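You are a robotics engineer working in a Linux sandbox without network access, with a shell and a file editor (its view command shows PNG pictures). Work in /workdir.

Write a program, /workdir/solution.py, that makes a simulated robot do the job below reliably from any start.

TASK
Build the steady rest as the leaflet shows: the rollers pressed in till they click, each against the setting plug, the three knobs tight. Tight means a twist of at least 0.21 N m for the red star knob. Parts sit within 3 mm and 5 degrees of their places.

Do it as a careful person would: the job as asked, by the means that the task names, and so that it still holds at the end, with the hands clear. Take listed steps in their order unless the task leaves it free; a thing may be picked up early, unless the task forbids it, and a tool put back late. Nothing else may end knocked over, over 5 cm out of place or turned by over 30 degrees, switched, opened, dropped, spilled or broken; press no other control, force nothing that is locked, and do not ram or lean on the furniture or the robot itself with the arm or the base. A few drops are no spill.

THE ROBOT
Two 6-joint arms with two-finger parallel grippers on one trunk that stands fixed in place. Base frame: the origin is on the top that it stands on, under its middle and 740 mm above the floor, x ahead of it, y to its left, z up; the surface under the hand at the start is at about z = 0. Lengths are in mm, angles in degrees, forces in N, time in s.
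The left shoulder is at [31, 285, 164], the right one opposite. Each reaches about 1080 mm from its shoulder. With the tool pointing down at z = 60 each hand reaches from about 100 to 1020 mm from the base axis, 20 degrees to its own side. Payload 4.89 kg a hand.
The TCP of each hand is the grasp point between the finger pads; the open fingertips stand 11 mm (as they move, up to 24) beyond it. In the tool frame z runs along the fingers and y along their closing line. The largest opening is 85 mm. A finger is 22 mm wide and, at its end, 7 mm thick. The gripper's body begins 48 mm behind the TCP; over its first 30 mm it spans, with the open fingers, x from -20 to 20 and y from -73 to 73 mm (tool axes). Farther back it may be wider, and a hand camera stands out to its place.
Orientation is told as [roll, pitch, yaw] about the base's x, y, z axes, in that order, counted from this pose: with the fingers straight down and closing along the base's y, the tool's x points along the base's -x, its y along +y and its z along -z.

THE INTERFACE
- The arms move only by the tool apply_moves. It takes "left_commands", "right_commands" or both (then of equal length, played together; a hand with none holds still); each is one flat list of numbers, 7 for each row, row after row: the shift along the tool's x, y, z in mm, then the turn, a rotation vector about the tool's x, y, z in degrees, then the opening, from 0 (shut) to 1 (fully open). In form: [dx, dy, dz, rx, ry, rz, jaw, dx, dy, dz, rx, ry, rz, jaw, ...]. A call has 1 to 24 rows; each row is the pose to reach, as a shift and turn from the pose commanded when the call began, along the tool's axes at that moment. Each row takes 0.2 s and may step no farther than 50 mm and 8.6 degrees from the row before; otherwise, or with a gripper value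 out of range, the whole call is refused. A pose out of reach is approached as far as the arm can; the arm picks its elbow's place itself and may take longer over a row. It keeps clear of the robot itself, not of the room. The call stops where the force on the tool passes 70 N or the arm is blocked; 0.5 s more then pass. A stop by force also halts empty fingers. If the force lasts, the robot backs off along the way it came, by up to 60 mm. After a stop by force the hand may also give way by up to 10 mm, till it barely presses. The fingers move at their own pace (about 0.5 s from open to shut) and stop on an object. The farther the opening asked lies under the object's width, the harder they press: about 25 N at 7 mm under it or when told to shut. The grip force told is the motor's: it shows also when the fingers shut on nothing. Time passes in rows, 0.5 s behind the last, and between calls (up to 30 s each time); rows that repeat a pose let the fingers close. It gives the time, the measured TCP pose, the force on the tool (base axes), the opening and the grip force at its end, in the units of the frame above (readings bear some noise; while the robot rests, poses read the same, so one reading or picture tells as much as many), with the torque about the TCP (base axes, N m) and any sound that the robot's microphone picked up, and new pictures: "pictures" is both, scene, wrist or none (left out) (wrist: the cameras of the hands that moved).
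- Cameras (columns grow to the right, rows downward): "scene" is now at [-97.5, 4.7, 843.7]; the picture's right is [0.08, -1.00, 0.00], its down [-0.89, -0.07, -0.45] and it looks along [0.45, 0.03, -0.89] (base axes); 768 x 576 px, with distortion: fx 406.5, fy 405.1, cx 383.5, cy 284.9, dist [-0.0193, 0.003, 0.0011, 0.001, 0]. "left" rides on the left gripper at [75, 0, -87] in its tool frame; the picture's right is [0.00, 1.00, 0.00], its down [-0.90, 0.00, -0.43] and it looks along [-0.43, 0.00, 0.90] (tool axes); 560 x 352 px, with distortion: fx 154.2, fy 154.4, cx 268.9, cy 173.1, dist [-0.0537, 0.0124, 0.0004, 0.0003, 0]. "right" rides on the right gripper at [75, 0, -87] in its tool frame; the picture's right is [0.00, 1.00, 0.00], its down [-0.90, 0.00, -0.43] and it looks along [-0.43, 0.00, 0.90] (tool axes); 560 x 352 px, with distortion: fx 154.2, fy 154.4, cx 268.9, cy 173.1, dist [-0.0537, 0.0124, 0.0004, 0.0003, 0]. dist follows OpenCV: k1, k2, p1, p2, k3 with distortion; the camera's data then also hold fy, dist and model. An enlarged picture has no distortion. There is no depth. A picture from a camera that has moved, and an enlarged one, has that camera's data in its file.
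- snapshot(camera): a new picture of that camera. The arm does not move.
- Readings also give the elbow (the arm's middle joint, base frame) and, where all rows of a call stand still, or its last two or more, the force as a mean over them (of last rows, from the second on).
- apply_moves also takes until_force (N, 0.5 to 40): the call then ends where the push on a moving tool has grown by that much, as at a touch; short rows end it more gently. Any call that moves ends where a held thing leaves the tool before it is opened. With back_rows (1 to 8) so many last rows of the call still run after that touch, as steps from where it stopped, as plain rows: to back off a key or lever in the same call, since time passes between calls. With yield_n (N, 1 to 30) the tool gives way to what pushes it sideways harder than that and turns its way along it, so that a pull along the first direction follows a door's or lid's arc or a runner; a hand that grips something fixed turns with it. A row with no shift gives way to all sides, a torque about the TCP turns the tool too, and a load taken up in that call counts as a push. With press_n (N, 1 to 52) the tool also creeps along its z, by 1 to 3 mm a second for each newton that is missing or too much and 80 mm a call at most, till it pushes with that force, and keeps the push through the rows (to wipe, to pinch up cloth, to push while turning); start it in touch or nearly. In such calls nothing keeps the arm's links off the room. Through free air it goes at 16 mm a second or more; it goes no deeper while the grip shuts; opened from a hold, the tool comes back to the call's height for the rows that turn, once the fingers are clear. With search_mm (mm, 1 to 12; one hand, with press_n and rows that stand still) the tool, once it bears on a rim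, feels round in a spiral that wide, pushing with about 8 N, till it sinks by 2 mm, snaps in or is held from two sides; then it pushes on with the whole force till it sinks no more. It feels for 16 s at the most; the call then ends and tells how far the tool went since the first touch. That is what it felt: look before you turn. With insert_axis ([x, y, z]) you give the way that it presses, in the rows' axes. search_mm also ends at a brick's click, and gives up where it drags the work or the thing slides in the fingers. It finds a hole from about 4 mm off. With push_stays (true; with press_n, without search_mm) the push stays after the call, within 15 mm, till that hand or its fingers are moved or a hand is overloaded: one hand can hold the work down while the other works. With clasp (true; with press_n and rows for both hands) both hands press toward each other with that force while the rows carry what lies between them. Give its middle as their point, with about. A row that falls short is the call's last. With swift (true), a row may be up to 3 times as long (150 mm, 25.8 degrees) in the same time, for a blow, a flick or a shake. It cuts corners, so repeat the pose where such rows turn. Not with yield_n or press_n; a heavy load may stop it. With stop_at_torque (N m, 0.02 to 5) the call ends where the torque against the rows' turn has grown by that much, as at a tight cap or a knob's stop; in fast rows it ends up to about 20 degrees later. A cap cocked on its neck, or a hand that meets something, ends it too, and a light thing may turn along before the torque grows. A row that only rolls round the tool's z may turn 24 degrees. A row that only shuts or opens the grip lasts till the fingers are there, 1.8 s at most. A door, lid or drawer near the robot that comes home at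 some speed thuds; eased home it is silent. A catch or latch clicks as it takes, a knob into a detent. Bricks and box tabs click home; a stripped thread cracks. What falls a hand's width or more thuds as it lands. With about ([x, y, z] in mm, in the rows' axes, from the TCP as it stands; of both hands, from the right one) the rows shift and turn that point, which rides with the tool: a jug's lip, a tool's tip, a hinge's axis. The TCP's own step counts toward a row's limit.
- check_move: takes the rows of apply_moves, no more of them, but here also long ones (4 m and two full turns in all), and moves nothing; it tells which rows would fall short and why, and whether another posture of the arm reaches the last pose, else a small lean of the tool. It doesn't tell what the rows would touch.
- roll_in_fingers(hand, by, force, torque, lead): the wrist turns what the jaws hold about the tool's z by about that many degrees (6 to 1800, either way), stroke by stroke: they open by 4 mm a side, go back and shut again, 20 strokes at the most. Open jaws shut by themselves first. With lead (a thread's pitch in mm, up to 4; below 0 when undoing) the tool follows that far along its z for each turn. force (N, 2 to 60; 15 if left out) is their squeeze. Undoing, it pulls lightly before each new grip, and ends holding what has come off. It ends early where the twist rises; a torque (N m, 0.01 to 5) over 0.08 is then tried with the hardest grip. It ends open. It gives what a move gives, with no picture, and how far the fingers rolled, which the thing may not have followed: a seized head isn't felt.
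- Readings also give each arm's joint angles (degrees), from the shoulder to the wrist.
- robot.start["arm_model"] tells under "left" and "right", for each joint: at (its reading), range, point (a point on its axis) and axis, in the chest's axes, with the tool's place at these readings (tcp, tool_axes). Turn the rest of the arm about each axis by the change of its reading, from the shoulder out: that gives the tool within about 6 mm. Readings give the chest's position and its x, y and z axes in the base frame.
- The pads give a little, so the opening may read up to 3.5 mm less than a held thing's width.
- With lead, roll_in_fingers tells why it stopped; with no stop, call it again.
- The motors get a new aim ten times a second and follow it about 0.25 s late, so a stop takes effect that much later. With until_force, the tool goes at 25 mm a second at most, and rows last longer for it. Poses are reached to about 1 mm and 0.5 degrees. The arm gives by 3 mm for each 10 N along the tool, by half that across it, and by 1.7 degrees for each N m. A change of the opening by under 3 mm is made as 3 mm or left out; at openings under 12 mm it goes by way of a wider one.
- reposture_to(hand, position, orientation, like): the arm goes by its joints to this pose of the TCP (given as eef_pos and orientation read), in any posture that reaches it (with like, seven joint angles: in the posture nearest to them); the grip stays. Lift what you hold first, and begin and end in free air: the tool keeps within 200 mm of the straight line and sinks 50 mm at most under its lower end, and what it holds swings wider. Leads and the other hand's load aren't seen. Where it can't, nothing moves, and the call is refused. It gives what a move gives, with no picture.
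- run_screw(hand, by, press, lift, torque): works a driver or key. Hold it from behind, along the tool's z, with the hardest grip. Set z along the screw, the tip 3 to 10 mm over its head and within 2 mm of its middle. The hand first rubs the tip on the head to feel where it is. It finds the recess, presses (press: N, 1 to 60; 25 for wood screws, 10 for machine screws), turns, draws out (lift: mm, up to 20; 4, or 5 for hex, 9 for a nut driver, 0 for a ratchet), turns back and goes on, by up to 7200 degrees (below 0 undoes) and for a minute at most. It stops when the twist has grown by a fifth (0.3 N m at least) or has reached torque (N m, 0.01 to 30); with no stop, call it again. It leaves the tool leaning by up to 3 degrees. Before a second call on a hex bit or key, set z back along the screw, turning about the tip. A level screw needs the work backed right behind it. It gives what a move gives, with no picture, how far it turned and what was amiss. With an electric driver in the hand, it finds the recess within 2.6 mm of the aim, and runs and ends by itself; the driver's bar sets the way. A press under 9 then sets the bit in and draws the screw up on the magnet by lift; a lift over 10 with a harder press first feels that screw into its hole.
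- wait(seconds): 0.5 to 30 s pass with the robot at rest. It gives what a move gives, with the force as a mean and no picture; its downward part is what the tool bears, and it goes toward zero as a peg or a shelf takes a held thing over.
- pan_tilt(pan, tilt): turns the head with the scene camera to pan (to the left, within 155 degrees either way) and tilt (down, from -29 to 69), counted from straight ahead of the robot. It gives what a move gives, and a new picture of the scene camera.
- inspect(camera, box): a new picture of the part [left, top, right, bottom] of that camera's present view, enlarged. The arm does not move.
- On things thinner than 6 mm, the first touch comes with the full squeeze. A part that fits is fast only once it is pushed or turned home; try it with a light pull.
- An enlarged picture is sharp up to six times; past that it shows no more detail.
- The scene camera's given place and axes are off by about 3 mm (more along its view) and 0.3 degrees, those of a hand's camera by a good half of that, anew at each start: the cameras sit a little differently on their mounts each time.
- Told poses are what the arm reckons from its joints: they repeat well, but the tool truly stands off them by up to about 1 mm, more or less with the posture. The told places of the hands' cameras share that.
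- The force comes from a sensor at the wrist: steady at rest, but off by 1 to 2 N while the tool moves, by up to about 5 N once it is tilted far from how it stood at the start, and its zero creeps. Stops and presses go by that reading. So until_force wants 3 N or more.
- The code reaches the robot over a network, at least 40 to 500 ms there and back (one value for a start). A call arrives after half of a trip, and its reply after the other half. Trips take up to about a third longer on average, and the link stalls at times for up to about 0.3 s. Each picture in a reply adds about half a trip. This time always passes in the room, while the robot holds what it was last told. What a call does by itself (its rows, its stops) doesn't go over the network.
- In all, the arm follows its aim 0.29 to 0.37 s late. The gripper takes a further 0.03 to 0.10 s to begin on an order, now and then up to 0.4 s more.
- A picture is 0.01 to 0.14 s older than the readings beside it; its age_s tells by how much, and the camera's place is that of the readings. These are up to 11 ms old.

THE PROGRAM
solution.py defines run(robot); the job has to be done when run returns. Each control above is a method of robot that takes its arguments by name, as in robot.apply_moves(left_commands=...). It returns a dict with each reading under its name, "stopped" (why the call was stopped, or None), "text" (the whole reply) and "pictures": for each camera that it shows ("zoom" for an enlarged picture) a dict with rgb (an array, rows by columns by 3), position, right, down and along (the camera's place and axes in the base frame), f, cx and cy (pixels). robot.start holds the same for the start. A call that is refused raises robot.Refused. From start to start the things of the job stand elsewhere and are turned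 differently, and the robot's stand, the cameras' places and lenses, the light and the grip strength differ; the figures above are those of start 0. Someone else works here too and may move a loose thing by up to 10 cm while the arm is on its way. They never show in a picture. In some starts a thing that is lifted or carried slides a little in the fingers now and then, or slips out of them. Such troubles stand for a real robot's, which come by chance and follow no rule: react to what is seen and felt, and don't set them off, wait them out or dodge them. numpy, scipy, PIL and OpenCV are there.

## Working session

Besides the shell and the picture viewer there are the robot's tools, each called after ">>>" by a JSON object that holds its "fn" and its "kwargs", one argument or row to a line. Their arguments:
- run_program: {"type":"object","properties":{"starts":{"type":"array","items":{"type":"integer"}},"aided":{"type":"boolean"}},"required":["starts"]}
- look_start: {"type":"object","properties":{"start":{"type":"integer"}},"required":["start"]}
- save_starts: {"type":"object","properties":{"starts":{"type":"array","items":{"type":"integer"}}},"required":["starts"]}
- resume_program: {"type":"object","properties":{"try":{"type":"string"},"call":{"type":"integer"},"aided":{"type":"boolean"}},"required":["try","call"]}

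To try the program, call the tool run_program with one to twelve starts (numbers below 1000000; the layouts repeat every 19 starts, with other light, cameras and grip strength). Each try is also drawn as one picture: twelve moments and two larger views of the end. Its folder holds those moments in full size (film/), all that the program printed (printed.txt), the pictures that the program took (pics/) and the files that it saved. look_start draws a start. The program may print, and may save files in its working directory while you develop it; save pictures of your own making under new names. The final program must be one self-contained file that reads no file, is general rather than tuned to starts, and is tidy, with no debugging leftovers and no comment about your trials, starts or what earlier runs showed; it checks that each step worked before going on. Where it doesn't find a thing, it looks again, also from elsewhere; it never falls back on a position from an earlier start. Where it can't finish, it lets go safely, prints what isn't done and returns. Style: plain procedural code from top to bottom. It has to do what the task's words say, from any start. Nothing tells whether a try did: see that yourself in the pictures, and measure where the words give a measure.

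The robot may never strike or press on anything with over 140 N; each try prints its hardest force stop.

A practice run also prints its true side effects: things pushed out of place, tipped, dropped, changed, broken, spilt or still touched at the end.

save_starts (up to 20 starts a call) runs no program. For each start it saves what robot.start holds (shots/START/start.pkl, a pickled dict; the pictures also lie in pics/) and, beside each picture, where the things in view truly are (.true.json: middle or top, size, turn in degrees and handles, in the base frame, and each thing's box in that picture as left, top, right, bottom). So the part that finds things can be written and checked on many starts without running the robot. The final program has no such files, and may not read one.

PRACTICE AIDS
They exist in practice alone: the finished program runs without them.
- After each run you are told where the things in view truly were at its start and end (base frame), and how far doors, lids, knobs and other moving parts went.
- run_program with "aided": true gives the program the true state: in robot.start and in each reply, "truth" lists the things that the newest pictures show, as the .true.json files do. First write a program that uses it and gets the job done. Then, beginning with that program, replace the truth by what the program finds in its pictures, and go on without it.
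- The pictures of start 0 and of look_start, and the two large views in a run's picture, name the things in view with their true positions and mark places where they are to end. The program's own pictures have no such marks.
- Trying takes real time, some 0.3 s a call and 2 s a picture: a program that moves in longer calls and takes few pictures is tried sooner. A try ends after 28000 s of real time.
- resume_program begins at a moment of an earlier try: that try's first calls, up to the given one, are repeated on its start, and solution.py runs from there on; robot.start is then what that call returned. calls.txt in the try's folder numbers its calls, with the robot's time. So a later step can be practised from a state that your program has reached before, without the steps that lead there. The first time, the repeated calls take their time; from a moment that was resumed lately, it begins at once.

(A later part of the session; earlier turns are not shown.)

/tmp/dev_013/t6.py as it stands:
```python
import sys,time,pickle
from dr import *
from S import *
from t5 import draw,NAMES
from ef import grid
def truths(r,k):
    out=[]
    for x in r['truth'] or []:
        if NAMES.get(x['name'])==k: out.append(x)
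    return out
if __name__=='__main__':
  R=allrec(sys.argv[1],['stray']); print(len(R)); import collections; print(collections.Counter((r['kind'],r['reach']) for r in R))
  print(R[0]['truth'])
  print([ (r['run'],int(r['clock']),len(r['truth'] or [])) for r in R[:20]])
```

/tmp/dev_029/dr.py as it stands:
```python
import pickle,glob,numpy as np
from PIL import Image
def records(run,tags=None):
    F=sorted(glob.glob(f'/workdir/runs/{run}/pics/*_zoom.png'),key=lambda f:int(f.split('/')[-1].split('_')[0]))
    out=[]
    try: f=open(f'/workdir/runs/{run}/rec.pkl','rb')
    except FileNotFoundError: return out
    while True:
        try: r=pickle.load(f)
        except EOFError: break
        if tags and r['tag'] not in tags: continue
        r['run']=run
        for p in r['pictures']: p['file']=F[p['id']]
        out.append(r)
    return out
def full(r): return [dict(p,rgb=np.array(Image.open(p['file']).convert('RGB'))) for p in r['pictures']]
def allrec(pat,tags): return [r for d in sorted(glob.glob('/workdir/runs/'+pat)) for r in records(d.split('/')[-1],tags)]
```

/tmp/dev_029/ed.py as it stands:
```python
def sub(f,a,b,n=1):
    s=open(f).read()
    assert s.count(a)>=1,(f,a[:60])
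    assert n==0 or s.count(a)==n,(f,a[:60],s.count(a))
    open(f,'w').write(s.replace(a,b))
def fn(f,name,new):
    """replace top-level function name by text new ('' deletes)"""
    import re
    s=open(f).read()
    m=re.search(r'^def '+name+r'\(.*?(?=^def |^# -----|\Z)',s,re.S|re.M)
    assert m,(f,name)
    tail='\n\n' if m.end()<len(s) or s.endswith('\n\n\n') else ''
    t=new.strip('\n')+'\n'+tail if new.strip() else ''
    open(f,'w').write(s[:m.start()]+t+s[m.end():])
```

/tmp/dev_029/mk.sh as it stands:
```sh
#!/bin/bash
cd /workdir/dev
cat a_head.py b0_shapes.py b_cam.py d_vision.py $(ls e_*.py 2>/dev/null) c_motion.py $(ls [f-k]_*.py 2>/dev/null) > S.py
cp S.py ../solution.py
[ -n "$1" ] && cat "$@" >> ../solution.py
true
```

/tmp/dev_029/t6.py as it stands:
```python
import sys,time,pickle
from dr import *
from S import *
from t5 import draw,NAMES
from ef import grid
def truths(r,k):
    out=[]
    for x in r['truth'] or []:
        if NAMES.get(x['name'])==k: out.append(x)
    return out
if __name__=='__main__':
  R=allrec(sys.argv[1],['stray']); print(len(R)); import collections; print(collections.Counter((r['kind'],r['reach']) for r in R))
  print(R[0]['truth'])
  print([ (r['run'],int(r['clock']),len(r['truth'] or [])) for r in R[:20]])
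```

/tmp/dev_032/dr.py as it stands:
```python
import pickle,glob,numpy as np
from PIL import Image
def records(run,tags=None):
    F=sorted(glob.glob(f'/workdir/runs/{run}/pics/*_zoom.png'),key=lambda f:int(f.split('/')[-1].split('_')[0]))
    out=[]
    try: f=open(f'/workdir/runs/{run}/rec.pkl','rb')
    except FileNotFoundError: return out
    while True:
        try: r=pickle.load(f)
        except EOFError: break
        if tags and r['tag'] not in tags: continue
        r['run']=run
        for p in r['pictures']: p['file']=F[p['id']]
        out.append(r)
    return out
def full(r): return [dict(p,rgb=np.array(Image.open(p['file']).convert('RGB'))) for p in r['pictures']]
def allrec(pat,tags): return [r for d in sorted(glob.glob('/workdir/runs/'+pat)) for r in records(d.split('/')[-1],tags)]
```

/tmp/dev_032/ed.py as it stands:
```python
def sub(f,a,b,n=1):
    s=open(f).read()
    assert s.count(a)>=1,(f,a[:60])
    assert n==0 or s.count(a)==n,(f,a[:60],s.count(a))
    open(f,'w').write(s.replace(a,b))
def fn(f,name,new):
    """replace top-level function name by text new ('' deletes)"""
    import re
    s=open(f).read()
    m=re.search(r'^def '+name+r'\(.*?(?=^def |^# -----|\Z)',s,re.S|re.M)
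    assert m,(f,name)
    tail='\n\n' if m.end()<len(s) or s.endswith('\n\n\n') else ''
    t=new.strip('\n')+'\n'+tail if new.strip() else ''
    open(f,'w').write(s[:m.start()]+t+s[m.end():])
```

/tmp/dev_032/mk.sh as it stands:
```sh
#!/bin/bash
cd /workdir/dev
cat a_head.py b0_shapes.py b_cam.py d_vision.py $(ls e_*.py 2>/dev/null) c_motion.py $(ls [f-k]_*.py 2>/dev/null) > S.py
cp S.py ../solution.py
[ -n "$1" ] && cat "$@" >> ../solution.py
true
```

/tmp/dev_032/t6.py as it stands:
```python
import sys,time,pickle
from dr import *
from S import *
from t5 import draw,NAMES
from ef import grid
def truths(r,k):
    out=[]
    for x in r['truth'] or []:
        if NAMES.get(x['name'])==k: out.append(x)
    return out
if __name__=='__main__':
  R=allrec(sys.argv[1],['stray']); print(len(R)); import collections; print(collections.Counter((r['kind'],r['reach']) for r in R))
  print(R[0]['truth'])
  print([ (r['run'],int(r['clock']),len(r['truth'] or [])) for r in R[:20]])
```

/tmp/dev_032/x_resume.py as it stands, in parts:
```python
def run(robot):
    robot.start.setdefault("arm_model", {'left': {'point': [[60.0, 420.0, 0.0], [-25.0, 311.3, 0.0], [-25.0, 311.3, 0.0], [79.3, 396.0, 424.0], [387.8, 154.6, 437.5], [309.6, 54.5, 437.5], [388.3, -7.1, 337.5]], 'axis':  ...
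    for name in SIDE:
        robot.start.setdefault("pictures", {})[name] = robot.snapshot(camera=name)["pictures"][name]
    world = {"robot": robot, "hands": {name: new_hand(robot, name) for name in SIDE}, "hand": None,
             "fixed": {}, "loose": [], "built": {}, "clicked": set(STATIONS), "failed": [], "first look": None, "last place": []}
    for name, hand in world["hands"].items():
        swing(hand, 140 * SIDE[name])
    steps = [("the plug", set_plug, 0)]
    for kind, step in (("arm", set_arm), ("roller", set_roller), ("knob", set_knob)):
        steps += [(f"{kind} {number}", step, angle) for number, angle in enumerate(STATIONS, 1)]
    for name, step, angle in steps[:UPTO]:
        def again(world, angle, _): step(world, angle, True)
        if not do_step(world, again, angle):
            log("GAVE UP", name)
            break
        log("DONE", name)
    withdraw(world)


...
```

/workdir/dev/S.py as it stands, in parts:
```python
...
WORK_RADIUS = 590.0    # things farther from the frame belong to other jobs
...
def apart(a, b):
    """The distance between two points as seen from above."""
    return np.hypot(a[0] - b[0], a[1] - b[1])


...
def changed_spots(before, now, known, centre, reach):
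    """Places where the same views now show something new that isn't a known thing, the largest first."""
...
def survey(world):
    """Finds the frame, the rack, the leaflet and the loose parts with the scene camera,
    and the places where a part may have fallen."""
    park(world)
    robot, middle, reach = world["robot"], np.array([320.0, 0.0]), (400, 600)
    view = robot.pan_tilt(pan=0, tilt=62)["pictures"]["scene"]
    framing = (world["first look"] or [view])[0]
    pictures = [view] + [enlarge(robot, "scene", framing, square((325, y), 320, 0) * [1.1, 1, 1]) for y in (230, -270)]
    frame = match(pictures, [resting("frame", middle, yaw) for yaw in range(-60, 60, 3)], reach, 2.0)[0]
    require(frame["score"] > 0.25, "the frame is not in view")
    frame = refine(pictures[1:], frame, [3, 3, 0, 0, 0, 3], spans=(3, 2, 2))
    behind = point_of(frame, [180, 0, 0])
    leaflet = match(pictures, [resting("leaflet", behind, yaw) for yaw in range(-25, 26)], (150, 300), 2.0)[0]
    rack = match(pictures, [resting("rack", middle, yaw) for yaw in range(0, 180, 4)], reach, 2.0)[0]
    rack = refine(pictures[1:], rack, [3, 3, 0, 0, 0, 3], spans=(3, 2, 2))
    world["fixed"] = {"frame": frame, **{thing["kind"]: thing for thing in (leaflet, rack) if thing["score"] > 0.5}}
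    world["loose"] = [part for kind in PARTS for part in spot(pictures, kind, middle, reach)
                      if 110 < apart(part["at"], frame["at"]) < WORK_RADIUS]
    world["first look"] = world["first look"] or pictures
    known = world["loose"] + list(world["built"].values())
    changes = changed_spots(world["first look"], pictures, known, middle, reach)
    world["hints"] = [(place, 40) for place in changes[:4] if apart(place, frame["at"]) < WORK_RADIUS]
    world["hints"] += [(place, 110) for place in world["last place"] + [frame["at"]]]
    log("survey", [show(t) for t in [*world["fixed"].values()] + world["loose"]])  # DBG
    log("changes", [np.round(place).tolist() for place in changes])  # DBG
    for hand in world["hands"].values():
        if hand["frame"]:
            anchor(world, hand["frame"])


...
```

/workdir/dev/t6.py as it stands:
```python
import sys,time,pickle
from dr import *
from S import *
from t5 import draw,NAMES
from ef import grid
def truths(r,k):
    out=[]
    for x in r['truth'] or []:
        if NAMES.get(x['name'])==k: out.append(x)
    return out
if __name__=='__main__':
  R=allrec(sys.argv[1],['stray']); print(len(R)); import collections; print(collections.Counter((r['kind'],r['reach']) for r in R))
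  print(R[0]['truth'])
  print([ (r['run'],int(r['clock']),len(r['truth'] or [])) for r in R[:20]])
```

>>> {"fn": "run_program", "kwargs": {
  "starts": [34,38,39,41,42,43,44,45,46,47,48,50]
}}

```text
start 34: the program ran to its end; ended at 1467 s after 716 calls; force stops 0; side effects: none; picture: runs/032_start34/film.png
truly, at the start (base frame, mm): setting plug middle [290.0, 12.0, 26.0], turned -42.0 degrees; slotted arm middle [170.0, 352.0, 7.0], turned 62.0 degrees; slotted arm middle [174.0, 189.0, 7.0], turned -64.0 degrees; slotted arm middle [466.0, 384.0, 7.0], turned -53.0 degrees; bronze roller middle [507.0, -68.0, 12.0], turned 171.0 degrees; red star knob middle [384.0, -16.0, 12.0], turned -69.0 degrees; bronze roller middle [409.0, -81.0, 11.0], turned -90.0 degrees; red star knob middle [188.0, 1.0, 12.0], turned 105.0 degrees; bronze roller middle [441.0, -231.0, 12.0], turned 112.0 degrees; red star knob middle [326.0, -77.0, 12.0], turned -85.0 degrees; leaflet middle [668.0, 150.0, 133.0], turned -90.0 degrees
truly, at the end (base frame, mm): setting plug middle [360.0, 190.0, 44.0], turned -65.0 degrees; slotted arm middle [391.0, 137.0, 39.0], turned -60.0 degrees; slotted arm middle [391.0, 243.0, 39.0], turned 60.0 degrees; slotted arm middle [298.0, 190.0, 39.0], turned -180.0 degrees; bronze roller middle [334.0, 190.0, 47.0], turned -114.0 degrees; red star knob middle [400.0, 259.0, 58.0], turned 162.0 degrees; bronze roller middle [373.0, 212.0, 47.0], turned -96.0 degrees; red star knob middle [280.0, 190.0, 58.0], turned -131.0 degrees; bronze roller middle [373.0, 168.0, 47.0], turned -139.0 degrees; red star knob middle [400.0, 121.0, 58.0], turned 19.0 degrees
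Setback: the roller slipped out of the fingers.
Setback: the knob slipped out of the fingers.
The steady rest is built.

start 38: the program ran to its end; ended at 1137 s after 436 calls; force stops 0; side effects: none; picture: runs/032_start38/film.png
truly, at the start (base frame, mm): setting plug middle [169.0, -140.0, 26.0], turned -123.0 degrees; slotted arm middle [155.0, -50.0, 7.0], turned -14.0 degrees; slotted arm middle [367.0, 312.0, 7.0], turned 82.0 degrees; slotted arm middle [336.0, 226.0, 7.0], turned -169.0 degrees; bronze roller middle [399.0, -158.0, 12.0], turned -180.0 degrees; red star knob middle [281.0, -125.0, 12.0], turned -56.0 degrees; bronze roller middle [608.0, -177.0, 12.0], turned 46.0 degrees; red star knob middle [324.0, -205.0, 12.0], turned 5.0 degrees; bronze roller middle [417.0, -247.0, 12.0], turned 69.0 degrees; red star knob middle [311.0, -258.0, 12.0], turned -140.0 degrees; leaflet middle [649.0, 110.0, 133.0], turned -87.0 degrees
truly, at the end (base frame, mm): setting plug middle [360.0, 40.0, 44.0], turned -126.0 degrees; slotted arm middle [298.0, 40.0, 39.0], turned 180.0 degrees; slotted arm middle [391.0, -14.0, 39.0], turned -59.0 degrees; slotted arm middle [391.0, 94.0, 39.0], turned 60.0 degrees; bronze roller middle [373.0, 62.0, 47.0], turned 60.0 degrees; red star knob middle [400.0, 109.0, 58.0], turned -76.0 degrees; bronze roller middle [372.0, 17.0, 47.0], turned 136.0 degrees; red star knob middle [280.0, 40.0, 58.0], turned 13.0 degrees; bronze roller middle [334.0, 40.0, 47.0], turned 68.0 degrees; red star knob middle [400.0, -29.0, 58.0], turned -144.0 degrees
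Setback: the fingers missed the arm.
The steady rest is built.

start 39: the program ran to its end; ended at 1083 s after 435 calls; force stops 0; side effects: none; picture: runs/032_start39/film.png
truly, at the start (base frame, mm): setting plug middle [272.0, -138.0, 26.0], turned -23.0 degrees; slotted arm middle [175.0, 145.0, 7.0], turned -70.0 degrees; slotted arm middle [363.0, 352.0, 7.0], turned -128.0 degrees; slotted arm middle [362.0, 199.0, 7.0], turned -4.0 degrees; bronze roller middle [498.0, -124.0, 12.0], turned 27.0 degrees; red star knob middle [215.0, -57.0, 12.0], turned -95.0 degrees; bronze roller middle [603.0, -256.0, 12.0], turned 119.0 degrees; red star knob middle [373.0, -189.0, 12.0], turned -91.0 degrees; bronze roller middle [492.0, -391.0, 12.0], turned -162.0 degrees; red star knob middle [248.0, -238.0, 12.0], turned 7.0 degrees; leaflet middle [652.0, 30.0, 133.0], turned -92.0 degrees; brass clamp collar middle [380.0, -660.0, 7.0], turned -90.0 degrees
truly, at the end (base frame, mm): setting plug middle [360.0, 40.0, 44.0], turned -25.0 degrees; slotted arm middle [298.0, 40.0, 39.0], turned -179.0 degrees; slotted arm middle [391.0, -13.0, 39.0], turned -61.0 degrees; slotted arm middle [391.0, 93.0, 39.0], turned 60.0 degrees; bronze roller middle [373.0, 62.0, 47.0], turned -93.0 degrees; red star knob middle [400.0, 109.0, 58.0], turned -74.0 degrees; bronze roller middle [334.0, 41.0, 47.0], turned 89.0 degrees; red star knob middle [280.0, 40.0, 58.0], turned -53.0 degrees; bronze roller middle [373.0, 18.0, 47.0], turned 137.0 degrees; red star knob middle [400.0, -29.0, 58.0], turned 6.0 degrees
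Setback: the fingers missed the arm.
The steady rest is built.

start 41: the program ran to its end; ended at 1180 s after 512 calls; force stops 0; side effects: none; picture: runs/032_start41/film.png
truly, at the start (base frame, mm): setting plug middle [175.0, -278.0, 26.0], turned -91.0 degrees; slotted arm middle [229.0, 121.0, 7.0], turned -119.0 degrees; slotted arm middle [348.0, 158.0, 7.0], turned -39.0 degrees; slotted arm middle [123.0, 107.0, 7.0], turned -4.0 degrees; bronze roller middle [438.0, -232.0, 11.0], turned 131.0 degrees; red star knob middle [327.0, -228.0, 12.0], turned -48.0 degrees; bronze roller middle [507.0, -354.0, 12.0], turned -131.0 degrees; red star knob middle [234.0, -292.0, 12.0], turned 163.0 degrees; bronze roller middle [369.0, -398.0, 12.0], turned 143.0 degrees; red star knob middle [275.0, -449.0, 12.0], turned -73.0 degrees; leaflet middle [598.0, -16.0, 133.0], turned -95.0 degrees; brass clamp collar middle [330.0, -760.0, 7.0], turned -90.0 degrees; centre cone middle [230.0, -760.0, 20.0], turned -90.0 degrees
truly, at the end (base frame, mm): setting plug middle [310.0, -60.0, 44.0], turned -139.0 degrees; slotted arm middle [248.0, -60.0, 39.0], turned 180.0 degrees; slotted arm middle [341.0, -6.0, 39.0], turned 60.0 degrees; slotted arm middle [341.0, -113.0, 39.0], turned -60.0 degrees; bronze roller middle [323.0, -38.0, 47.0], turned -106.0 degrees; red star knob middle [350.0, 9.0, 58.0], turned -23.0 degrees; bronze roller middle [323.0, -82.0, 47.0], turned -12.0 degrees; red star knob middle [230.0, -60.0, 58.0], turned 70.0 degrees; bronze roller middle [284.0, -60.0, 47.0], turned 113.0 degrees; red star knob middle [350.0, -129.0, 58.0], turned -60.0 degrees
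Setback: the fingers came down on something by the arm.
The steady rest is built.

start 42: the program ran to its end; ended at 1291 s after 512 calls; force stops 0; side effects: none; picture: runs/032_start42/film.png
truly, at the start (base frame, mm): setting plug middle [197.0, 23.0, 26.0], turned -4.0 degrees; slotted arm middle [148.0, 256.0, 7.0], turned -98.0 degrees; slotted arm middle [406.0, 391.0, 7.0], turned 18.0 degrees; slotted arm middle [370.0, 307.0, 7.0], turned -172.0 degrees; bronze roller middle [390.0, -51.0, 12.0], turned 179.0 degrees; red star knob middle [202.0, -51.0, 12.0], turned -138.0 degrees; bronze roller middle [357.0, -134.0, 12.0], turned -165.0 degrees; red star knob middle [292.0, -123.0, 12.0], turned -160.0 degrees; bronze roller middle [543.0, -128.0, 12.0], turned 98.0 degrees; red star knob middle [251.0, -197.0, 12.0], turned -28.0 degrees; leaflet middle [632.0, 124.0, 133.0], turned -87.0 degrees
truly, at the end (base frame, mm): setting plug middle [360.0, 140.0, 44.0], turned -67.0 degrees; slotted arm middle [298.0, 140.0, 39.0], turned -179.0 degrees; slotted arm middle [391.0, 86.0, 39.0], turned -61.0 degrees; slotted arm middle [391.0, 193.0, 39.0], turned 60.0 degrees; bronze roller middle [372.0, 162.0, 47.0], turned 59.0 degrees; red star knob middle [400.0, 209.0, 58.0], turned -166.0 degrees; bronze roller middle [334.0, 141.0, 47.0], turned -166.0 degrees; red star knob middle [280.0, 140.0, 58.0], turned 155.0 degrees; bronze roller middle [374.0, 118.0, 47.0], turned -172.0 degrees; red star knob middle [400.0, 71.0, 58.0], turned -65.0 degrees
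Setback: the plug slipped out of the fingers.
Setback: the fingers missed the arm.
The steady rest is built.

start 43: the program ran to its end; ended at 1160 s after 430 calls; force stops 0; side effects: none; picture: runs/032_start43/film.png
truly, at the start (base frame, mm): setting plug middle [135.0, -131.0, 26.0], turned 31.0 degrees; slotted arm middle [85.0, 52.0, 7.0], turned -111.0 degrees; slotted arm middle [252.0, 219.0, 7.0], turned -166.0 degrees; slotted arm middle [373.0, 292.0, 7.0], turned -35.0 degrees; bronze roller middle [413.0, -142.0, 12.0], turned -71.0 degrees; red star knob middle [266.0, -147.0, 12.0], turned 8.0 degrees; bronze roller middle [535.0, -162.0, 12.0], turned 90.0 degrees; red star knob middle [126.0, -227.0, 12.0], turned -177.0 degrees; bronze roller middle [497.0, -292.0, 12.0], turned 111.0 degrees; red star knob middle [217.0, -387.0, 12.0], turned 42.0 degrees; leaflet middle [552.0, 107.0, 133.0], turned -93.0 degrees
truly, at the end (base frame, mm): setting plug middle [260.0, 40.0, 44.0], turned 22.0 degrees; slotted arm middle [291.0, 93.0, 39.0], turned 60.0 degrees; slotted arm middle [198.0, 40.0, 39.0], turned -180.0 degrees; slotted arm middle [291.0, -14.0, 39.0], turned -60.0 degrees; bronze roller middle [273.0, 62.0, 47.0], turned -116.0 degrees; red star knob middle [300.0, 109.0, 58.0], turned 15.0 degrees; bronze roller middle [234.0, 40.0, 47.0], turned 45.0 degrees; red star knob middle [180.0, 40.0, 58.0], turned 96.0 degrees; bronze roller middle [273.0, 17.0, 47.0], turned -129.0 degrees; red star knob middle [300.0, -29.0, 58.0], turned -86.0 degrees
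The steady rest is built.

start 44: the program ran to its end; ended at 1125 s after 491 calls; force stops 0; side effects: none; picture: runs/032_start44/film.png
truly, at the start (base frame, mm): setting plug middle [263.0, 4.0, 26.0], turned 62.0 degrees; slotted arm middle [163.0, 222.0, 7.0], turned -133.0 degrees; bronze roller middle [432.0, 66.0, 12.0], turned 41.0 degrees; red star knob middle [326.0, -14.0, 12.0], turned -104.0 degrees; bronze roller middle [359.0, 38.0, 12.0], turned 166.0 degrees; red star knob middle [388.0, -36.0, 12.0], turned 44.0 degrees; bronze roller middle [577.0, -129.0, 12.0], turned 153.0 degrees; red star knob middle [315.0, -155.0, 12.0], turned -64.0 degrees; leaflet middle [636.0, 177.0, 133.0], turned -95.0 degrees
truly, at the end (base frame, mm): setting plug middle [360.0, 190.0, 44.0], turned 55.0 degrees; slotted arm middle [298.0, 190.0, 39.0], turned 179.0 degrees; slotted arm middle [391.0, 243.0, 39.0], turned 59.0 degrees; slotted arm middle [391.0, 136.0, 39.0], turned -59.0 degrees; bronze roller middle [372.0, 212.0, 47.0], turned 11.0 degrees; red star knob middle [400.0, 259.0, 58.0], turned -101.0 degrees; bronze roller middle [334.0, 189.0, 47.0], turned 121.0 degrees; red star knob middle [280.0, 190.0, 58.0], turned 171.0 degrees; bronze roller middle [372.0, 167.0, 47.0], turned -87.0 degrees; red star knob middle [400.0, 121.0, 58.0], turned -17.0 degrees
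Setback: the arm doesn't go over its stud.
The steady rest is built.

start 45: the program ran to its end; ended at 1134 s after 448 calls; force stops 0; side effects: none; picture: runs/032_start45/film.png
truly, at the start (base frame, mm): setting plug middle [248.0, -152.0, 26.0], turned 60.0 degrees; slotted arm middle [376.0, 248.0, 7.0], turned 127.0 degrees; slotted arm middle [64.0, 91.0, 7.0], turned -94.0 degrees; slotted arm middle [272.0, 339.0, 7.0], turned -68.0 degrees; bronze roller middle [296.0, -193.0, 12.0], turned 98.0 degrees; red star knob middle [305.0, -122.0, 12.0], turned 82.0 degrees; bronze roller middle [350.0, -225.0, 16.0], turned -90.0 degrees; red star knob middle [188.0, -255.0, 12.0], turned 10.0 degrees; bronze roller middle [319.0, -283.0, 12.0], turned -170.0 degrees; red star knob middle [352.0, -371.0, 12.0], turned -137.0 degrees; leaflet middle [559.0, 40.0, 133.0], turned -90.0 degrees; brass clamp collar middle [280.0, -660.0, 7.0], turned -90.0 degrees; centre cone middle [180.0, -660.0, 20.0], turned -90.0 degrees
truly, at the end (base frame, mm): setting plug middle [260.0, 40.0, 44.0], turned 66.0 degrees; slotted arm middle [198.0, 40.0, 39.0], turned 180.0 degrees; slotted arm middle [291.0, 93.0, 39.0], turned 61.0 degrees; slotted arm middle [291.0, -13.0, 39.0], turned -61.0 degrees; bronze roller middle [273.0, 62.0, 47.0], turned 128.0 degrees; red star knob middle [300.0, 109.0, 58.0], turned -6.0 degrees; bronze roller middle [234.0, 40.0, 47.0], turned -105.0 degrees; red star knob middle [180.0, 40.0, 58.0], turned 34.0 degrees; bronze roller middle [273.0, 18.0, 47.0], turned -65.0 degrees; red star knob middle [300.0, -29.0, 58.0], turned -90.0 degrees
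Setback: the arm slipped out of the fingers.
The steady rest is built.

start 46: the program ran to its end; ended at 2689 s after 1273 calls; force stops 0; side effects: none; picture: runs/032_start46/film.png
truly, at the start (base frame, mm): setting plug middle [325.0, -215.0, 26.0], turned 68.0 degrees; slotted arm middle [233.0, 280.0, 7.0], turned 125.0 degrees; slotted arm middle [398.0, 253.0, 7.0], turned -94.0 degrees; slotted arm middle [186.0, 98.0, 7.0], turned -52.0 degrees; bronze roller middle [519.0, -175.0, 12.0], turned -86.0 degrees; red star knob middle [284.0, -114.0, 12.0], turned 73.0 degrees; bronze roller middle [450.0, -225.0, 16.0], turned -90.0 degrees; red star knob middle [382.0, -164.0, 12.0], turned 177.0 degrees; bronze roller middle [539.0, -241.0, 12.0], turned 147.0 degrees; red star knob middle [364.0, -320.0, 12.0], turned 89.0 degrees; leaflet middle [648.0, 64.0, 133.0], turned -95.0 degrees
truly, at the end (base frame, mm): setting plug middle [360.0, 40.0, 44.0], turned 98.0 degrees; slotted arm middle [392.0, -16.0, 39.0], turned -60.0 degrees; slotted arm middle [295.0, 40.0, 39.0], turned 180.0 degrees; slotted arm middle [392.0, 97.0, 39.0], turned 60.0 degrees; bronze roller middle [374.0, 66.0, 47.0], turned 159.0 degrees; red star knob middle [284.0, -114.0, 12.0], turned 73.0 degrees; bronze roller middle [331.0, 40.0, 47.0], turned -105.0 degrees; red star knob middle [382.0, -164.0, 12.0], turned 177.0 degrees; bronze roller middle [676.0, -520.0, 11.0], turned -53.0 degrees; red star knob middle [364.0, -320.0, 12.0], turned 89.0 degrees
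Setback: the roller slipped out of the fingers.
Setback: the roller slipped out of the fingers.
Setback: no loose roller is to be found.
Setback: no loose roller is to be found.
Setback: no loose roller is to be found.
Setback: no loose roller is to be found.
Setback: no loose roller is to be found.
Not done: roller 3, knob 1, knob 2, knob 3.

start 47: the program ran to its end; ended at 1066 s after 424 calls; force stops 0; side effects: none; picture: runs/032_start47/film.png
truly, at the start (base frame, mm): setting plug middle [162.0, -99.0, 26.0], turned 40.0 degrees; slotted arm middle [198.0, 52.0, 7.0], turned -97.0 degrees; slotted arm middle [187.0, 320.0, 7.0], turned 73.0 degrees; slotted arm middle [398.0, 313.0, 7.0], turned 56.0 degrees; bronze roller middle [541.0, -270.0, 12.0], turned 142.0 degrees; red star knob middle [297.0, -218.0, 12.0], turned -83.0 degrees; bronze roller middle [490.0, -267.0, 12.0], turned -153.0 degrees; red star knob middle [357.0, -189.0, 12.0], turned 164.0 degrees; bronze roller middle [561.0, -372.0, 12.0], turned 152.0 degrees; red star knob middle [232.0, -307.0, 12.0], turned 173.0 degrees; leaflet middle [650.0, 17.0, 133.0], turned -91.0 degrees
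truly, at the end (base frame, mm): setting plug middle [360.0, -10.0, 44.0], turned 19.0 degrees; slotted arm middle [391.0, 43.0, 39.0], turned 60.0 degrees; slotted arm middle [391.0, -63.0, 39.0], turned -60.0 degrees; slotted arm middle [298.0, -10.0, 39.0], turned -179.0 degrees; bronze roller middle [334.0, -9.0, 47.0], turned 128.0 degrees; red star knob middle [280.0, -10.0, 58.0], turned -50.0 degrees; bronze roller middle [373.0, 12.0, 47.0], turned 88.0 degrees; red star knob middle [400.0, 59.0, 58.0], turned -173.0 degrees; bronze roller middle [373.0, -32.0, 47.0], turned -89.0 degrees; red star knob middle [400.0, -79.0, 58.0], turned -168.0 degrees
The steady rest is built.

start 48: the program ran to its end; ended at 1164 s after 461 calls; force stops 0; side effects: none; picture: runs/032_start48/film.png
truly, at the start (base frame, mm): setting plug middle [160.0, -94.0, 26.0], turned -140.0 degrees; slotted arm middle [53.0, 157.0, 7.0], turned 102.0 degrees; slotted arm middle [168.0, 290.0, 7.0], turned -160.0 degrees; slotted arm middle [322.0, 312.0, 7.0], turned -91.0 degrees; bronze roller middle [422.0, -74.0, 12.0], turned -93.0 degrees; red star knob middle [229.0, -62.0, 12.0], turned -43.0 degrees; bronze roller middle [419.0, -170.0, 12.0], turned -168.0 degrees; red star knob middle [205.0, -207.0, 12.0], turned 160.0 degrees; bronze roller middle [550.0, -217.0, 12.0], turned -156.0 degrees; red star knob middle [277.0, -296.0, 12.0], turned 80.0 degrees; leaflet middle [517.0, 174.0, 133.0], turned -93.0 degrees
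truly, at the end (base frame, mm): setting plug middle [260.0, 90.0, 44.0], turned -146.0 degrees; slotted arm middle [291.0, 143.0, 39.0], turned 60.0 degrees; slotted arm middle [198.0, 90.0, 39.0], turned -180.0 degrees; slotted arm middle [291.0, 37.0, 39.0], turned -61.0 degrees; bronze roller middle [273.0, 112.0, 47.0], turned -78.0 degrees; red star knob middle [300.0, 159.0, 58.0], turned -47.0 degrees; bronze roller middle [234.0, 90.0, 47.0], turned -168.0 degrees; red star knob middle [180.0, 90.0, 58.0], turned -177.0 degrees; bronze roller middle [273.0, 68.0, 47.0], turned -51.0 degrees; red star knob middle [300.0, 21.0, 58.0], turned 10.0 degrees
The steady rest is built.

start 50: the program ran to its end; ended at 1082 s after 390 calls; force stops 0; side effects: none; picture: runs/032_start50/film.png
truly, at the start (base frame, mm): setting plug middle [323.0, -141.0, 26.0], turned -96.0 degrees; slotted arm middle [175.0, 143.0, 7.0], turned 159.0 degrees; slotted arm middle [465.0, 160.0, 7.0], turned -46.0 degrees; slotted arm middle [304.0, 159.0, 7.0], turned -152.0 degrees; bronze roller middle [444.0, -145.0, 12.0], turned 153.0 degrees; red star knob middle [375.0, -211.0, 12.0], turned -114.0 degrees; bronze roller middle [523.0, -195.0, 12.0], turned 81.0 degrees; red star knob middle [291.0, -228.0, 12.0], turned -11.0 degrees; bronze roller middle [450.0, -325.0, 16.0], turned -90.0 degrees; red star knob middle [355.0, -394.0, 12.0], turned -112.0 degrees; leaflet middle [658.0, 6.0, 133.0], turned -92.0 degrees; brass clamp collar middle [380.0, -710.0, 7.0], turned -90.0 degrees
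truly, at the end (base frame, mm): setting plug middle [360.0, -10.0, 44.0], turned -103.0 degrees; slotted arm middle [391.0, -63.0, 39.0], turned -59.0 degrees; slotted arm middle [298.0, -10.0, 39.0], turned -180.0 degrees; slotted arm middle [391.0, 44.0, 39.0], turned 59.0 degrees; bronze roller middle [372.0, 13.0, 47.0], turned -58.0 degrees; red star knob middle [400.0, 59.0, 58.0], turned -105.0 degrees; bronze roller middle [334.0, -10.0, 47.0], turned 66.0 degrees; red star knob middle [280.0, -10.0, 58.0], turned 15.0 degrees; bronze roller middle [372.0, -33.0, 47.0], turned 31.0 degrees; red star knob middle [400.0, -79.0, 58.0], turned 51.0 degrees
The steady rest is built.
```

```bash
cd /workdir; awk '/STEP set_roller 300/{f=1} f' runs/032_start46/log.txt | grep -v "no route" | head -60 | cut -c1-400; echo; grep -v "no route" runs/032_start44/log.txt | grep -B6 -A1 SETBACK | cut -c1-170;  grep -v "no route" runs/032_start41/log.txt | grep -B6 -A8 SETBACK | cut -c1-170
```

```text
488 STEP set_roller 300
497   ident roller[538.7, -241.4, 12.0]y-0.0t0.0s0.86u0.64 
497   grasp right [538.75, -241.36, 40.0, -0.0, 0.0]
505   take roller [538.75, -241.36, 40.0, -0.0, 0.0] [-0.55, -0.54, -1.0] 21.5 [-0.2, 0.2, 0.1]
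507   ! thud stopped in row 7 (right hand): the held thing left the tool; the commanded pose is now the measured one [524.0, -199.5, 119.8]
509 SETBACK the roller slipped out of the fingers
524 survey ['frame[360.3, 37.3, 32.0]y0.1t0.0s0.44u0.58', 'leaflet[554.3, 69.5, 0.0]y-4.0t0.0s0.87u0.00', 'rack[449.1, -227.7, 7.5]y-0.1t0.0s0.78u0.41', 'roller[487.2, -194.3, 12.0]y0.0t0.0s0.00u0.00', 'knob[282.8, -115.9, 12.0]y0.0t0.0s0.00u0.00', 'knob[361.9, -321.0, 12.0]y0.0t0.0s0.00u0.00', 'knob[379.7, -165.8, 12.0]y0.0t0.0s0.00u0.00']
524 changes [[338.0, 13.0], [449.0, -228.0], [363.0, 76.0], [416.0, 49.0], [248.0, 42.0]]
524 STEP set_roller 300
552   seat roller[372.6, 13.5, 47.0]y-59.7t0.0s0.30u0.16 [0.18, -1.32, 0.0] | dz -0.9 tilt 0.46 u 0.17
560   ident roller[498.9, -194.1, 12.0]y0.0t0.0s0.59u0.28 
578   stray 40 roller[498.9, -196.1, 12.4]y139.4t179.7s0.80u0.00
594   stray 15 roller[499.2, -196.0, 12.3]y50.8t179.7s0.87u0.00
594   grasp right [510.26, -207.06, 23.7, -45.0, 55.0]
609   take roller [510.26, -207.06, 23.7, -45.0, 55.0] [-0.16, 0.36, 0.1] 22.0 [-1.9, -2.2, -1.2]
620   set down [462.06, -391.7, 26.34, -46.27, -35.0] [462.3, -392.0, 25.8] [-0.9, 3.2, 3.4]
636   stray 40 roller[466.8, -404.5, 11.1]y44.3t89.6s0.72u0.00
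653   stray 15 roller[466.9, -404.3, 11.5]y-134.5t90.2s0.69u0.00
653   grasp right [481.52, -418.94, 23.7, -44.99, 55.0]
667   take roller [481.52, -418.94, 23.7, -44.99, 55.0] [-0.02, -0.06, 0.2] 22.0 [-1.8, -1.6, -1.8]
678   set down [461.46, -391.07, 32.79, -46.27, -35.0] [461.3, -391.4, 32.2] [-1.1, 3.3, 3.4]
689   ident roller[470.8, -401.0, 12.0]y-0.0t0.0s0.80u0.68 
689   grasp right [470.77, -400.99, 40.0, -0.0, 0.0]
698   take roller [470.77, -400.99, 40.0, -0.0, 0.0] [0.13, 0.29, 0.5] 22.0 [-0.3, 0.8, -0.1]
700   ! None stopped in row 11 (right hand): the held thing left the tool; the commanded pose is now the measured one [485.0, -262.8, 119.9]
703 SETBACK the roller slipped out of the fingers
717 survey ['frame[360.3, 37.2, 32.0]y0.1t0.0s0.44u0.58', 'leaflet[554.3, 69.5, 0.0]y-4.0t0.0s0.86u0.00', 'rack[449.1, -227.6, 7.5]y-0.1t0.0s0.78u0.40', 'knob[282.7, -115.9, 12.0]y0.0t0.0s0.00u0.00', 'knob[361.9, -321.0, 12.0]y0.0t0.0s0.00u0.00', 'knob[379.7, -165.7, 12.0]y0.0t0.0s0.00u0.00']
717 changes [[338.0, 13.0], [449.0, -228.0], [363.0, 76.0], [671.0, -516.0], [416.0, 49.0], [248.0, 42.0]]
717 STEP set_roller 300
746   seat roller[372.7, 13.4, 47.0]y-59.7t0.0s0.31u0.18 [0.27, -1.33, 0.0] | dz -0.23 tilt 0.41 u 0.18
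760   stray 40 roller[299.3, 12.5, 58.2]y-166.8t72.6s0.28u0.00
778   stray 40 roller[442.2, -225.0, 15.7]y74.3t68.9s0.25u0.00
796   stray 40 roller[395.2, 106.2, 46.9]y-78.9t69.4s0.34u0.00
815   stray 110 roller[393.1, -180.7, 10.2]y91.5t66.0s0.33u0.00
833   stray 110 roller[398.7, -26.3, 46.0]y-59.7t77.7s0.36u0.00
852 survey ['frame[360.3, 37.2, 32.0]y0.1t0.0s0.44u0.58', 'leaflet[554.3, 69.5, 0.0]y-4.0t0.0s0.87u0.00', 'rack[449.1, -227.7, 7.5]y-0.1t0.0s0.78u0.40', 'knob[282.8, -115.9, 12.0]y0.0t0.0s0.00u0.00', 'knob[361.9, -321.0, 12.0]y0.0t0.0s0.00u0.00', 'knob[379.7, -165.8, 12.0]y0.0t0.0s0.00u0.00']
852 changes [[338.0, 13.0], [449.0, -228.0], [363.0, 76.0], [671.0, -516.0], [416.0, 49.0], [248.0, 42.0]]
887   stray 40 roller[320.3, 15.0, 36.0]y-49.8t93.6s0.29u0.00
905   stray 40 roller[456.4, -224.7, 14.9]y-79.3t68.9s0.25u0.00
923   stray 40 roller[397.5, 107.5, 42.6]y5.7t69.6s0.33u0.00
941   stray 110 roller[390.7, -179.5, 8.3]y-112.3t54.2s0.33u0.00
959   stray 110 roller[398.8, -26.5, 44.8]y-49.2t77.6s0.36u0.00
976   stray 110 roller[280.0, 36.6, 48.5]y-0.8t66.0s0.34u0.00
993   stray 110 roller[474.5, -26.7, 25.6]y-83.4t86.2s0.37u0.00
1010   stray 15 roller[475.3, -27.9, 24.1]y-64.8t76.6s0.31u0.00
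1028   stray 110 roller[340.1, 81.3, 32.9]y-41.6t115.9s0.30u0.00
1045   stray 110 roller[474.6, 63.9, 23.2]y96.0t86.0s0.37u0.00
1062   stray 15 roller[486.1, 65.3, 29.0]y91.4t105.9s0.29u0.00
1080   stray 110 roller[331.6, -79.6, 34.0]y163.0t118.0s0.30u0.00
1097   stray 110 roller[456.7, -275.7, 12.2]y-91.2t89.4s0.31u0.00
1115   stray 110 roller[15.8, -23.4, 55.1]y3.4t91.8s0.28u0.00
1135   stray 110 roller[538.7, -22.6, 42.3]y-106.6t95.9s0.25u0.00
1153   stray 110 roller[184.7, 119.4, 96.8]y-147.8t116.8s0.21u0.00
1198 calib left 0.75 [-1.62, -0.94] [-2.4, -0.7, 1.99, 0.01, 0.12, -0.0] [-0.12, 0.11, 0.04, 0.04, 0.09, -0.14]
1212   stray 110 roller[543.2, 123.0, 9.3]y86.8t75.8s0.24u0.00
1234   stray 110 roller[363.6, 251.8, 82.2]y-36.1t90.6s0.18u0.00
1252   stray 110 roller[578.9, 295.7, 55.5]y162.8t114.1s0.20u0.00
1271   stray 110 roller[19.9, -67.6, 67.9]y-48.7t88.1s0.19u0.00
1311   stray 110 roller[561.9, -150.5, 11.4]y36.0t54.5s0.26u0.00
1329   stray 110 roller[347.4, -331.3, 9.7]y-70.6t63.4s0.33u0.00

240   grasp left [423.65, 417.75, 25.0, 78.73, 0.0]
249   take arm [423.65, 417.75, 25.0, 78.73, 0.0] [0.15, -0.15, -0.2] 22.1 [0.5, 0.2, 0.0]
254   held arm [0.08, 0.28, 0.0] 0.0 0.72 | [-0.3, 0.24, 1.13] -0.66 0.91
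265   insert arm [-0.06, -1.02, 24.77] [-0.16, -0.62, 5.77] [0.4, 0.3, -1.6]
265   ! None stopped in row 3 (left hand): it sank and bears again, or is held from two sides; the commanded pose is now the measured one [384.0, 147.2, 63.2]
271   feel [-0.66, -0.32, 5.47] [0.1, 0.1, -0.5]
271 SETBACK the arm doesn't go over its stud
280   set down [203.16, -9.09, 25.84, 63.62, 0.9] [203.1, -8.1, 25.5] [0.2, 0.2, -1.7]
69   held plug [0.63, 0.85, -0.0] 0.0 0.87 | [1.03, 0.87, -0.46] 0.13 0.89
79   insert plug [0.74, -0.37, 16.6] [0.34, -0.17, 0.0] [0.0, -0.4, -2.1]
88   seat plug[311.0, -59.2, 44.0]y0.1t0.0s0.68u0.71 [0.38, 0.2, 0.0] | dz 0.26 tilt 0.46 u 0.7
88 STEP set_arm 60
93   ident arm[229.4, 122.2, 7.0]y-118.6t0.0s0.60u0.91 0.5799999833106995
93   grasp left [238.05, 137.99, 25.0, 61.42, 0.0]
99 SETBACK the fingers came down on something by the arm
116 survey ['frame[305.6, -60.9, 32.0]y-0.2t0.0s0.53u0.75', 'leaflet[499.6, -7.4, 0.0]y-5.0t0.0s0.84u0.00', 'rack[394.8, -324.8, 7.5]y-0.0t0.0s0.76u0.41', 'arm[119.6, 105
116 changes [[360.0, -91.0], [313.0, -80.0], [307.0, -40.0]]
116 STEP set_arm 60
147 calib right 0.76 [-0.66, 0.08] [0.61, -0.09, -2.45, -0.04, -0.13, 0.0] [0.06, -0.02, -0.12, 0.09, 0.06, -0.1]
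152   seat arm[341.4, -10.4, 39.0]y59.4t0.0s0.17u0.21 [-7.73, -1.35, 0.0] | dz -0.82 tilt 1.0 u 0.24
158   ident arm[349.2, 157.9, 7.0]y-38.6t0.0s0.64u0.90 0.3700000047683716
158   grasp right [335.14, 169.16, 25.0, 141.35, 0.0]
166   take arm [335.14, 169.16, 25.0, 141.35, 0.0] [-0.84, 0.14, 0.6] 22.0 [-0.4, 0.7, 0.6]
```

View /workdir/runs/032_start46/film.png

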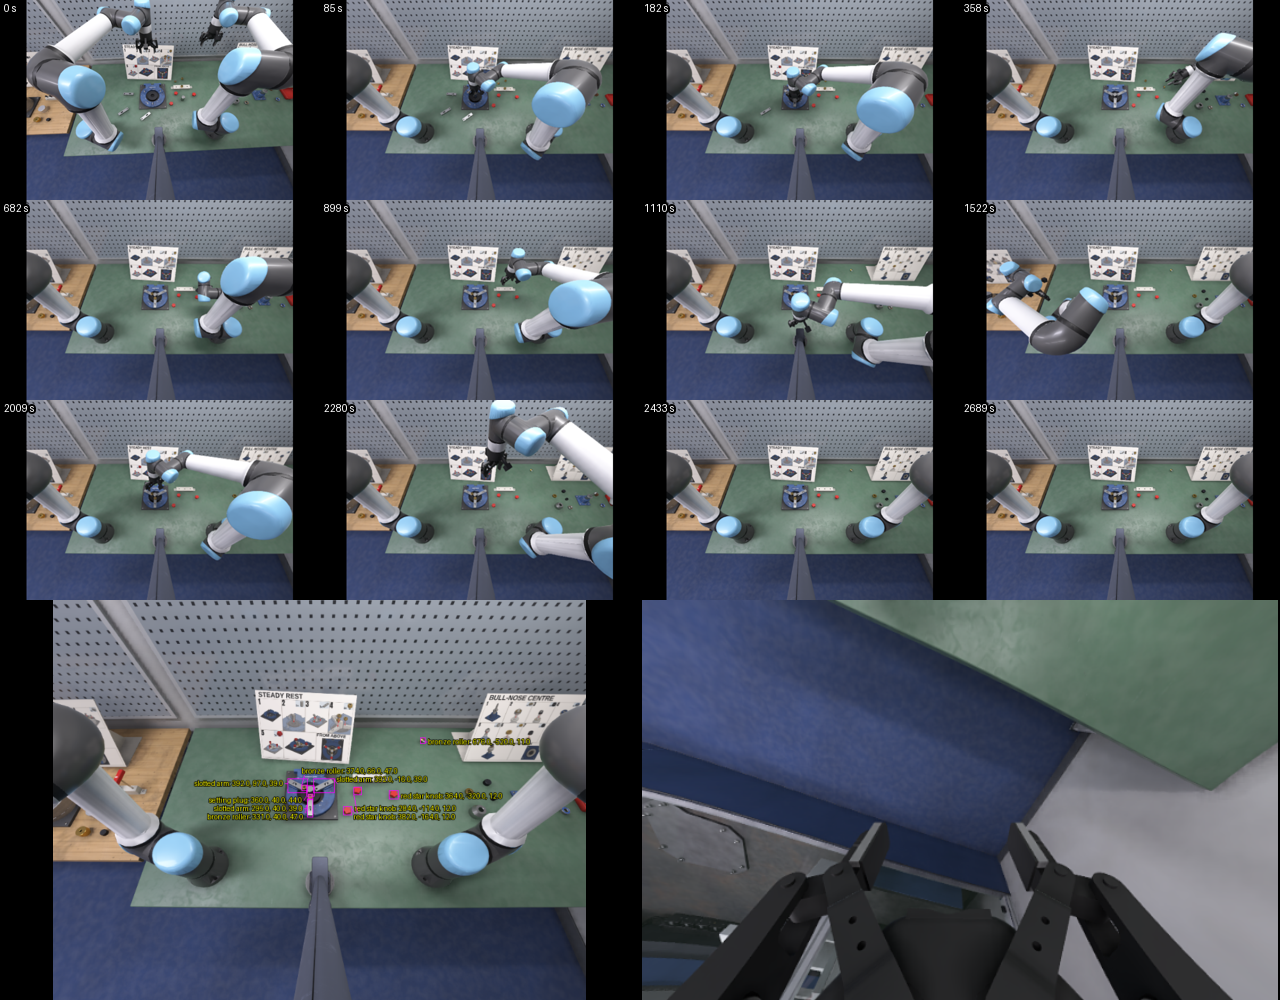

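```bash
cd /workdir/dev && cat > t20.py <<'EOF'
from t6 import *
import json,os
def load(f):
    d=json.load(open(f[:-4]+'.json')); d={k:(np.array(v) if isinstance(v,list) and k!='dist' else v) for k,v in d.items()}
    d['rgb']=np.array(Image.open(f).convert('RGB')); return d
def surveys(run):
    out=[]
    for f in sorted(glob.glob(f'{run}/pics/*_scene.png'),key=lambda f:int(f.split('/')[-1].split('_')[0]))[1:]:
        n=int(f.split('/')[-1].split('_')[0]); g=[f'{run}/pics/{n+i:03d}_zoom.png' for i in (1,2)]
        if all(map(os.path.exists,g)): out.append([load(x) for x in [f]+g])
    return out
if __name__=='__main__':
  for run in sorted(glob.glob('../runs/03[02]_*')):
    V=surveys(run)[:4]
    for v in V[1:]:
        c=changed_spots(V[0],v,[],np.array([320.,0]),(450,850))
        print(run[8:],[np.round(p).astype(int).tolist() for p in c if abs(p[1])>420 or p[0]>600 or p[0]<0], len(c))
EOF
python t20.py
```

```text
030_start30 [] 4
030_start30 [] 4
030_start32 [[129, 741], [225, 649], [181, 829], [225, -665], [101, 722]] 7
030_start33 [] 1
030_start33 [[124, 745], [217, 651], [275, 716], [138, 692]] 8
030_start34 [[125, -749], [121, 756]] 5
030_start34 [[125, 741], [250, 677], [216, -657], [127, -743], [300, -772], [164, 810], [340, 814]] 10
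030_start34 [[277, -735], [131, -733], [126, 741], [252, 681], [163, 810], [339, 814]] 9
030_start35 [[236, -665], [120, -724], [120, -752]] 4
030_start35 [] 1
030_start35 [] 2
030_start36 [[126, 722], [239, 675], [349, 832], [218, 829], [228, -661]] 7
030_start37 [[213, -646], [124, -711], [138, -678]] 5
030_start49 [[135, -719], [235, -661], [294, -744]] 4
030_start49 [[136, -717], [236, -660], [295, -745], [202, -635]] 5
030_start49 [[234, -653], [131, -737]] 5
030_start53 [] 4
030_start56 [[-11, 142]] 3
032_start34 [[-82, -658]] 3
032_start34 [[223, -659], [-82, -660]] 5
032_start38 [[124, -726], [222, -644]] 4
032_start39 [[136, -730], [221, -647], [370, -839]] 6
032_start41 [] 4
032_start42 [] 1
032_start42 [[139, 744], [286, -728], [133, -716], [255, 691], [80, -629]] 8
032_start44 [[299, -763], [220, -656], [134, -718], [114, 433], [130, -759], [165, 811], [215, 648], [329, 805]] 11
032_start45 [[121, -728], [223, -659], [340, -826], [301, -774]] 7
032_start46 [] 3
032_start46 [[671, -516]] 3
032_start46 [[671, -516]] 3
```

```bash
cd /workdir/dev && python - <<'EOF'
from ed import sub
import glob
def where(a):
    fs=[f for f in sorted(glob.glob('[a-i]*_*.py')) if a in open(f).read()]
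    assert len(fs)==1,(a,fs)
    return fs[0]
def S(a,b,n=1): sub(where(a),a,b,n)
S('''    world["hints"] = [(place, 40) for place in changes[:4] if apart(place, frame["at"]) < WORK_RADIUS]
    world["hints"] += [(place, 110) for place in world["last place"] + [frame["at"]]]
''','''    world["hints"] = [(place, 40) for place in changes[:10]]
    world["hints"][4:4] = [(place, 110) for place in world["last place"] + [frame["at"]]]
''')
EOF
grep -n pan_tilt ../runs/032_start46/calls.txt | head -4
python - <<'EOF'
s=open('/workdir/dev/x_resume.py').read()
s=s.replace('''    for name, hand in world["hands"].items():
        swing''','''    import json, PIL.Image
    world["first look"] = []
    for f in ("007_scene", "008_zoom", "009_zoom"):
        f = "/workdir/runs/032_start46/pics/" + f
        d = {k: (np.array(v) if isinstance(v, list) and k != "dist" else v) for k, v in json.load(open(f + ".json")).items()}
        world["first look"].append(dict(d, rgb=np.array(PIL.Image.open(f + ".png").convert("RGB"))))
    for name, hand in world["hands"].items():
        swing''')
open('/workdir/dev/x_resume2.py','w').write(s)
EOF
ls ../runs/032_start46/pics | sed -n 7,12p; ./mk.sh x_resume2.py
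```

```text
5:5 19.0 s pan_tilt
292:292 524.9 s pan_tilt
392:392 718.7 s pan_tilt
452:452 853.5 s pan_tilt
007_scene.json
007_scene.png
008_zoom.json
008_zoom.png
009_zoom.json
009_zoom.png
```

>>> {"fn": "resume_program", "kwargs": {
  "try": "032_start46",
  "call": 392
}}

```text
start 46: the program ran to its end; ended at 1097 s after 205 calls; force stops 0; side effects: none; picture: runs/033_start46/film.png
truly, at the start (base frame, mm): setting plug middle [325.0, -215.0, 26.0], turned 68.0 degrees; slotted arm middle [233.0, 280.0, 7.0], turned 125.0 degrees; slotted arm middle [398.0, 253.0, 7.0], turned -94.0 degrees; slotted arm middle [186.0, 98.0, 7.0], turned -52.0 degrees; bronze roller middle [519.0, -175.0, 12.0], turned -86.0 degrees; red star knob middle [284.0, -114.0, 12.0], turned 73.0 degrees; bronze roller middle [450.0, -225.0, 16.0], turned -90.0 degrees; red star knob middle [382.0, -164.0, 12.0], turned 177.0 degrees; bronze roller middle [539.0, -241.0, 12.0], turned 147.0 degrees; red star knob middle [364.0, -320.0, 12.0], turned 89.0 degrees; leaflet middle [648.0, 64.0, 133.0], turned -95.0 degrees
truly, at the end (base frame, mm): setting plug middle [360.0, 40.0, 44.0], turned 98.0 degrees; slotted arm middle [393.0, -16.0, 39.0], turned -60.0 degrees; slotted arm middle [295.0, 40.0, 39.0], turned 180.0 degrees; slotted arm middle [392.0, 97.0, 39.0], turned 60.0 degrees; bronze roller middle [374.0, 66.0, 47.0], turned 159.0 degrees; red star knob middle [284.0, -114.0, 12.0], turned 73.0 degrees; bronze roller middle [331.0, 40.0, 47.0], turned -105.0 degrees; red star knob middle [382.0, -164.0, 12.0], turned 177.0 degrees; bronze roller middle [375.0, 15.0, 47.0], turned 170.0 degrees; red star knob middle [364.0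, -320.0, 12.0], turned 89.0 degrees
```

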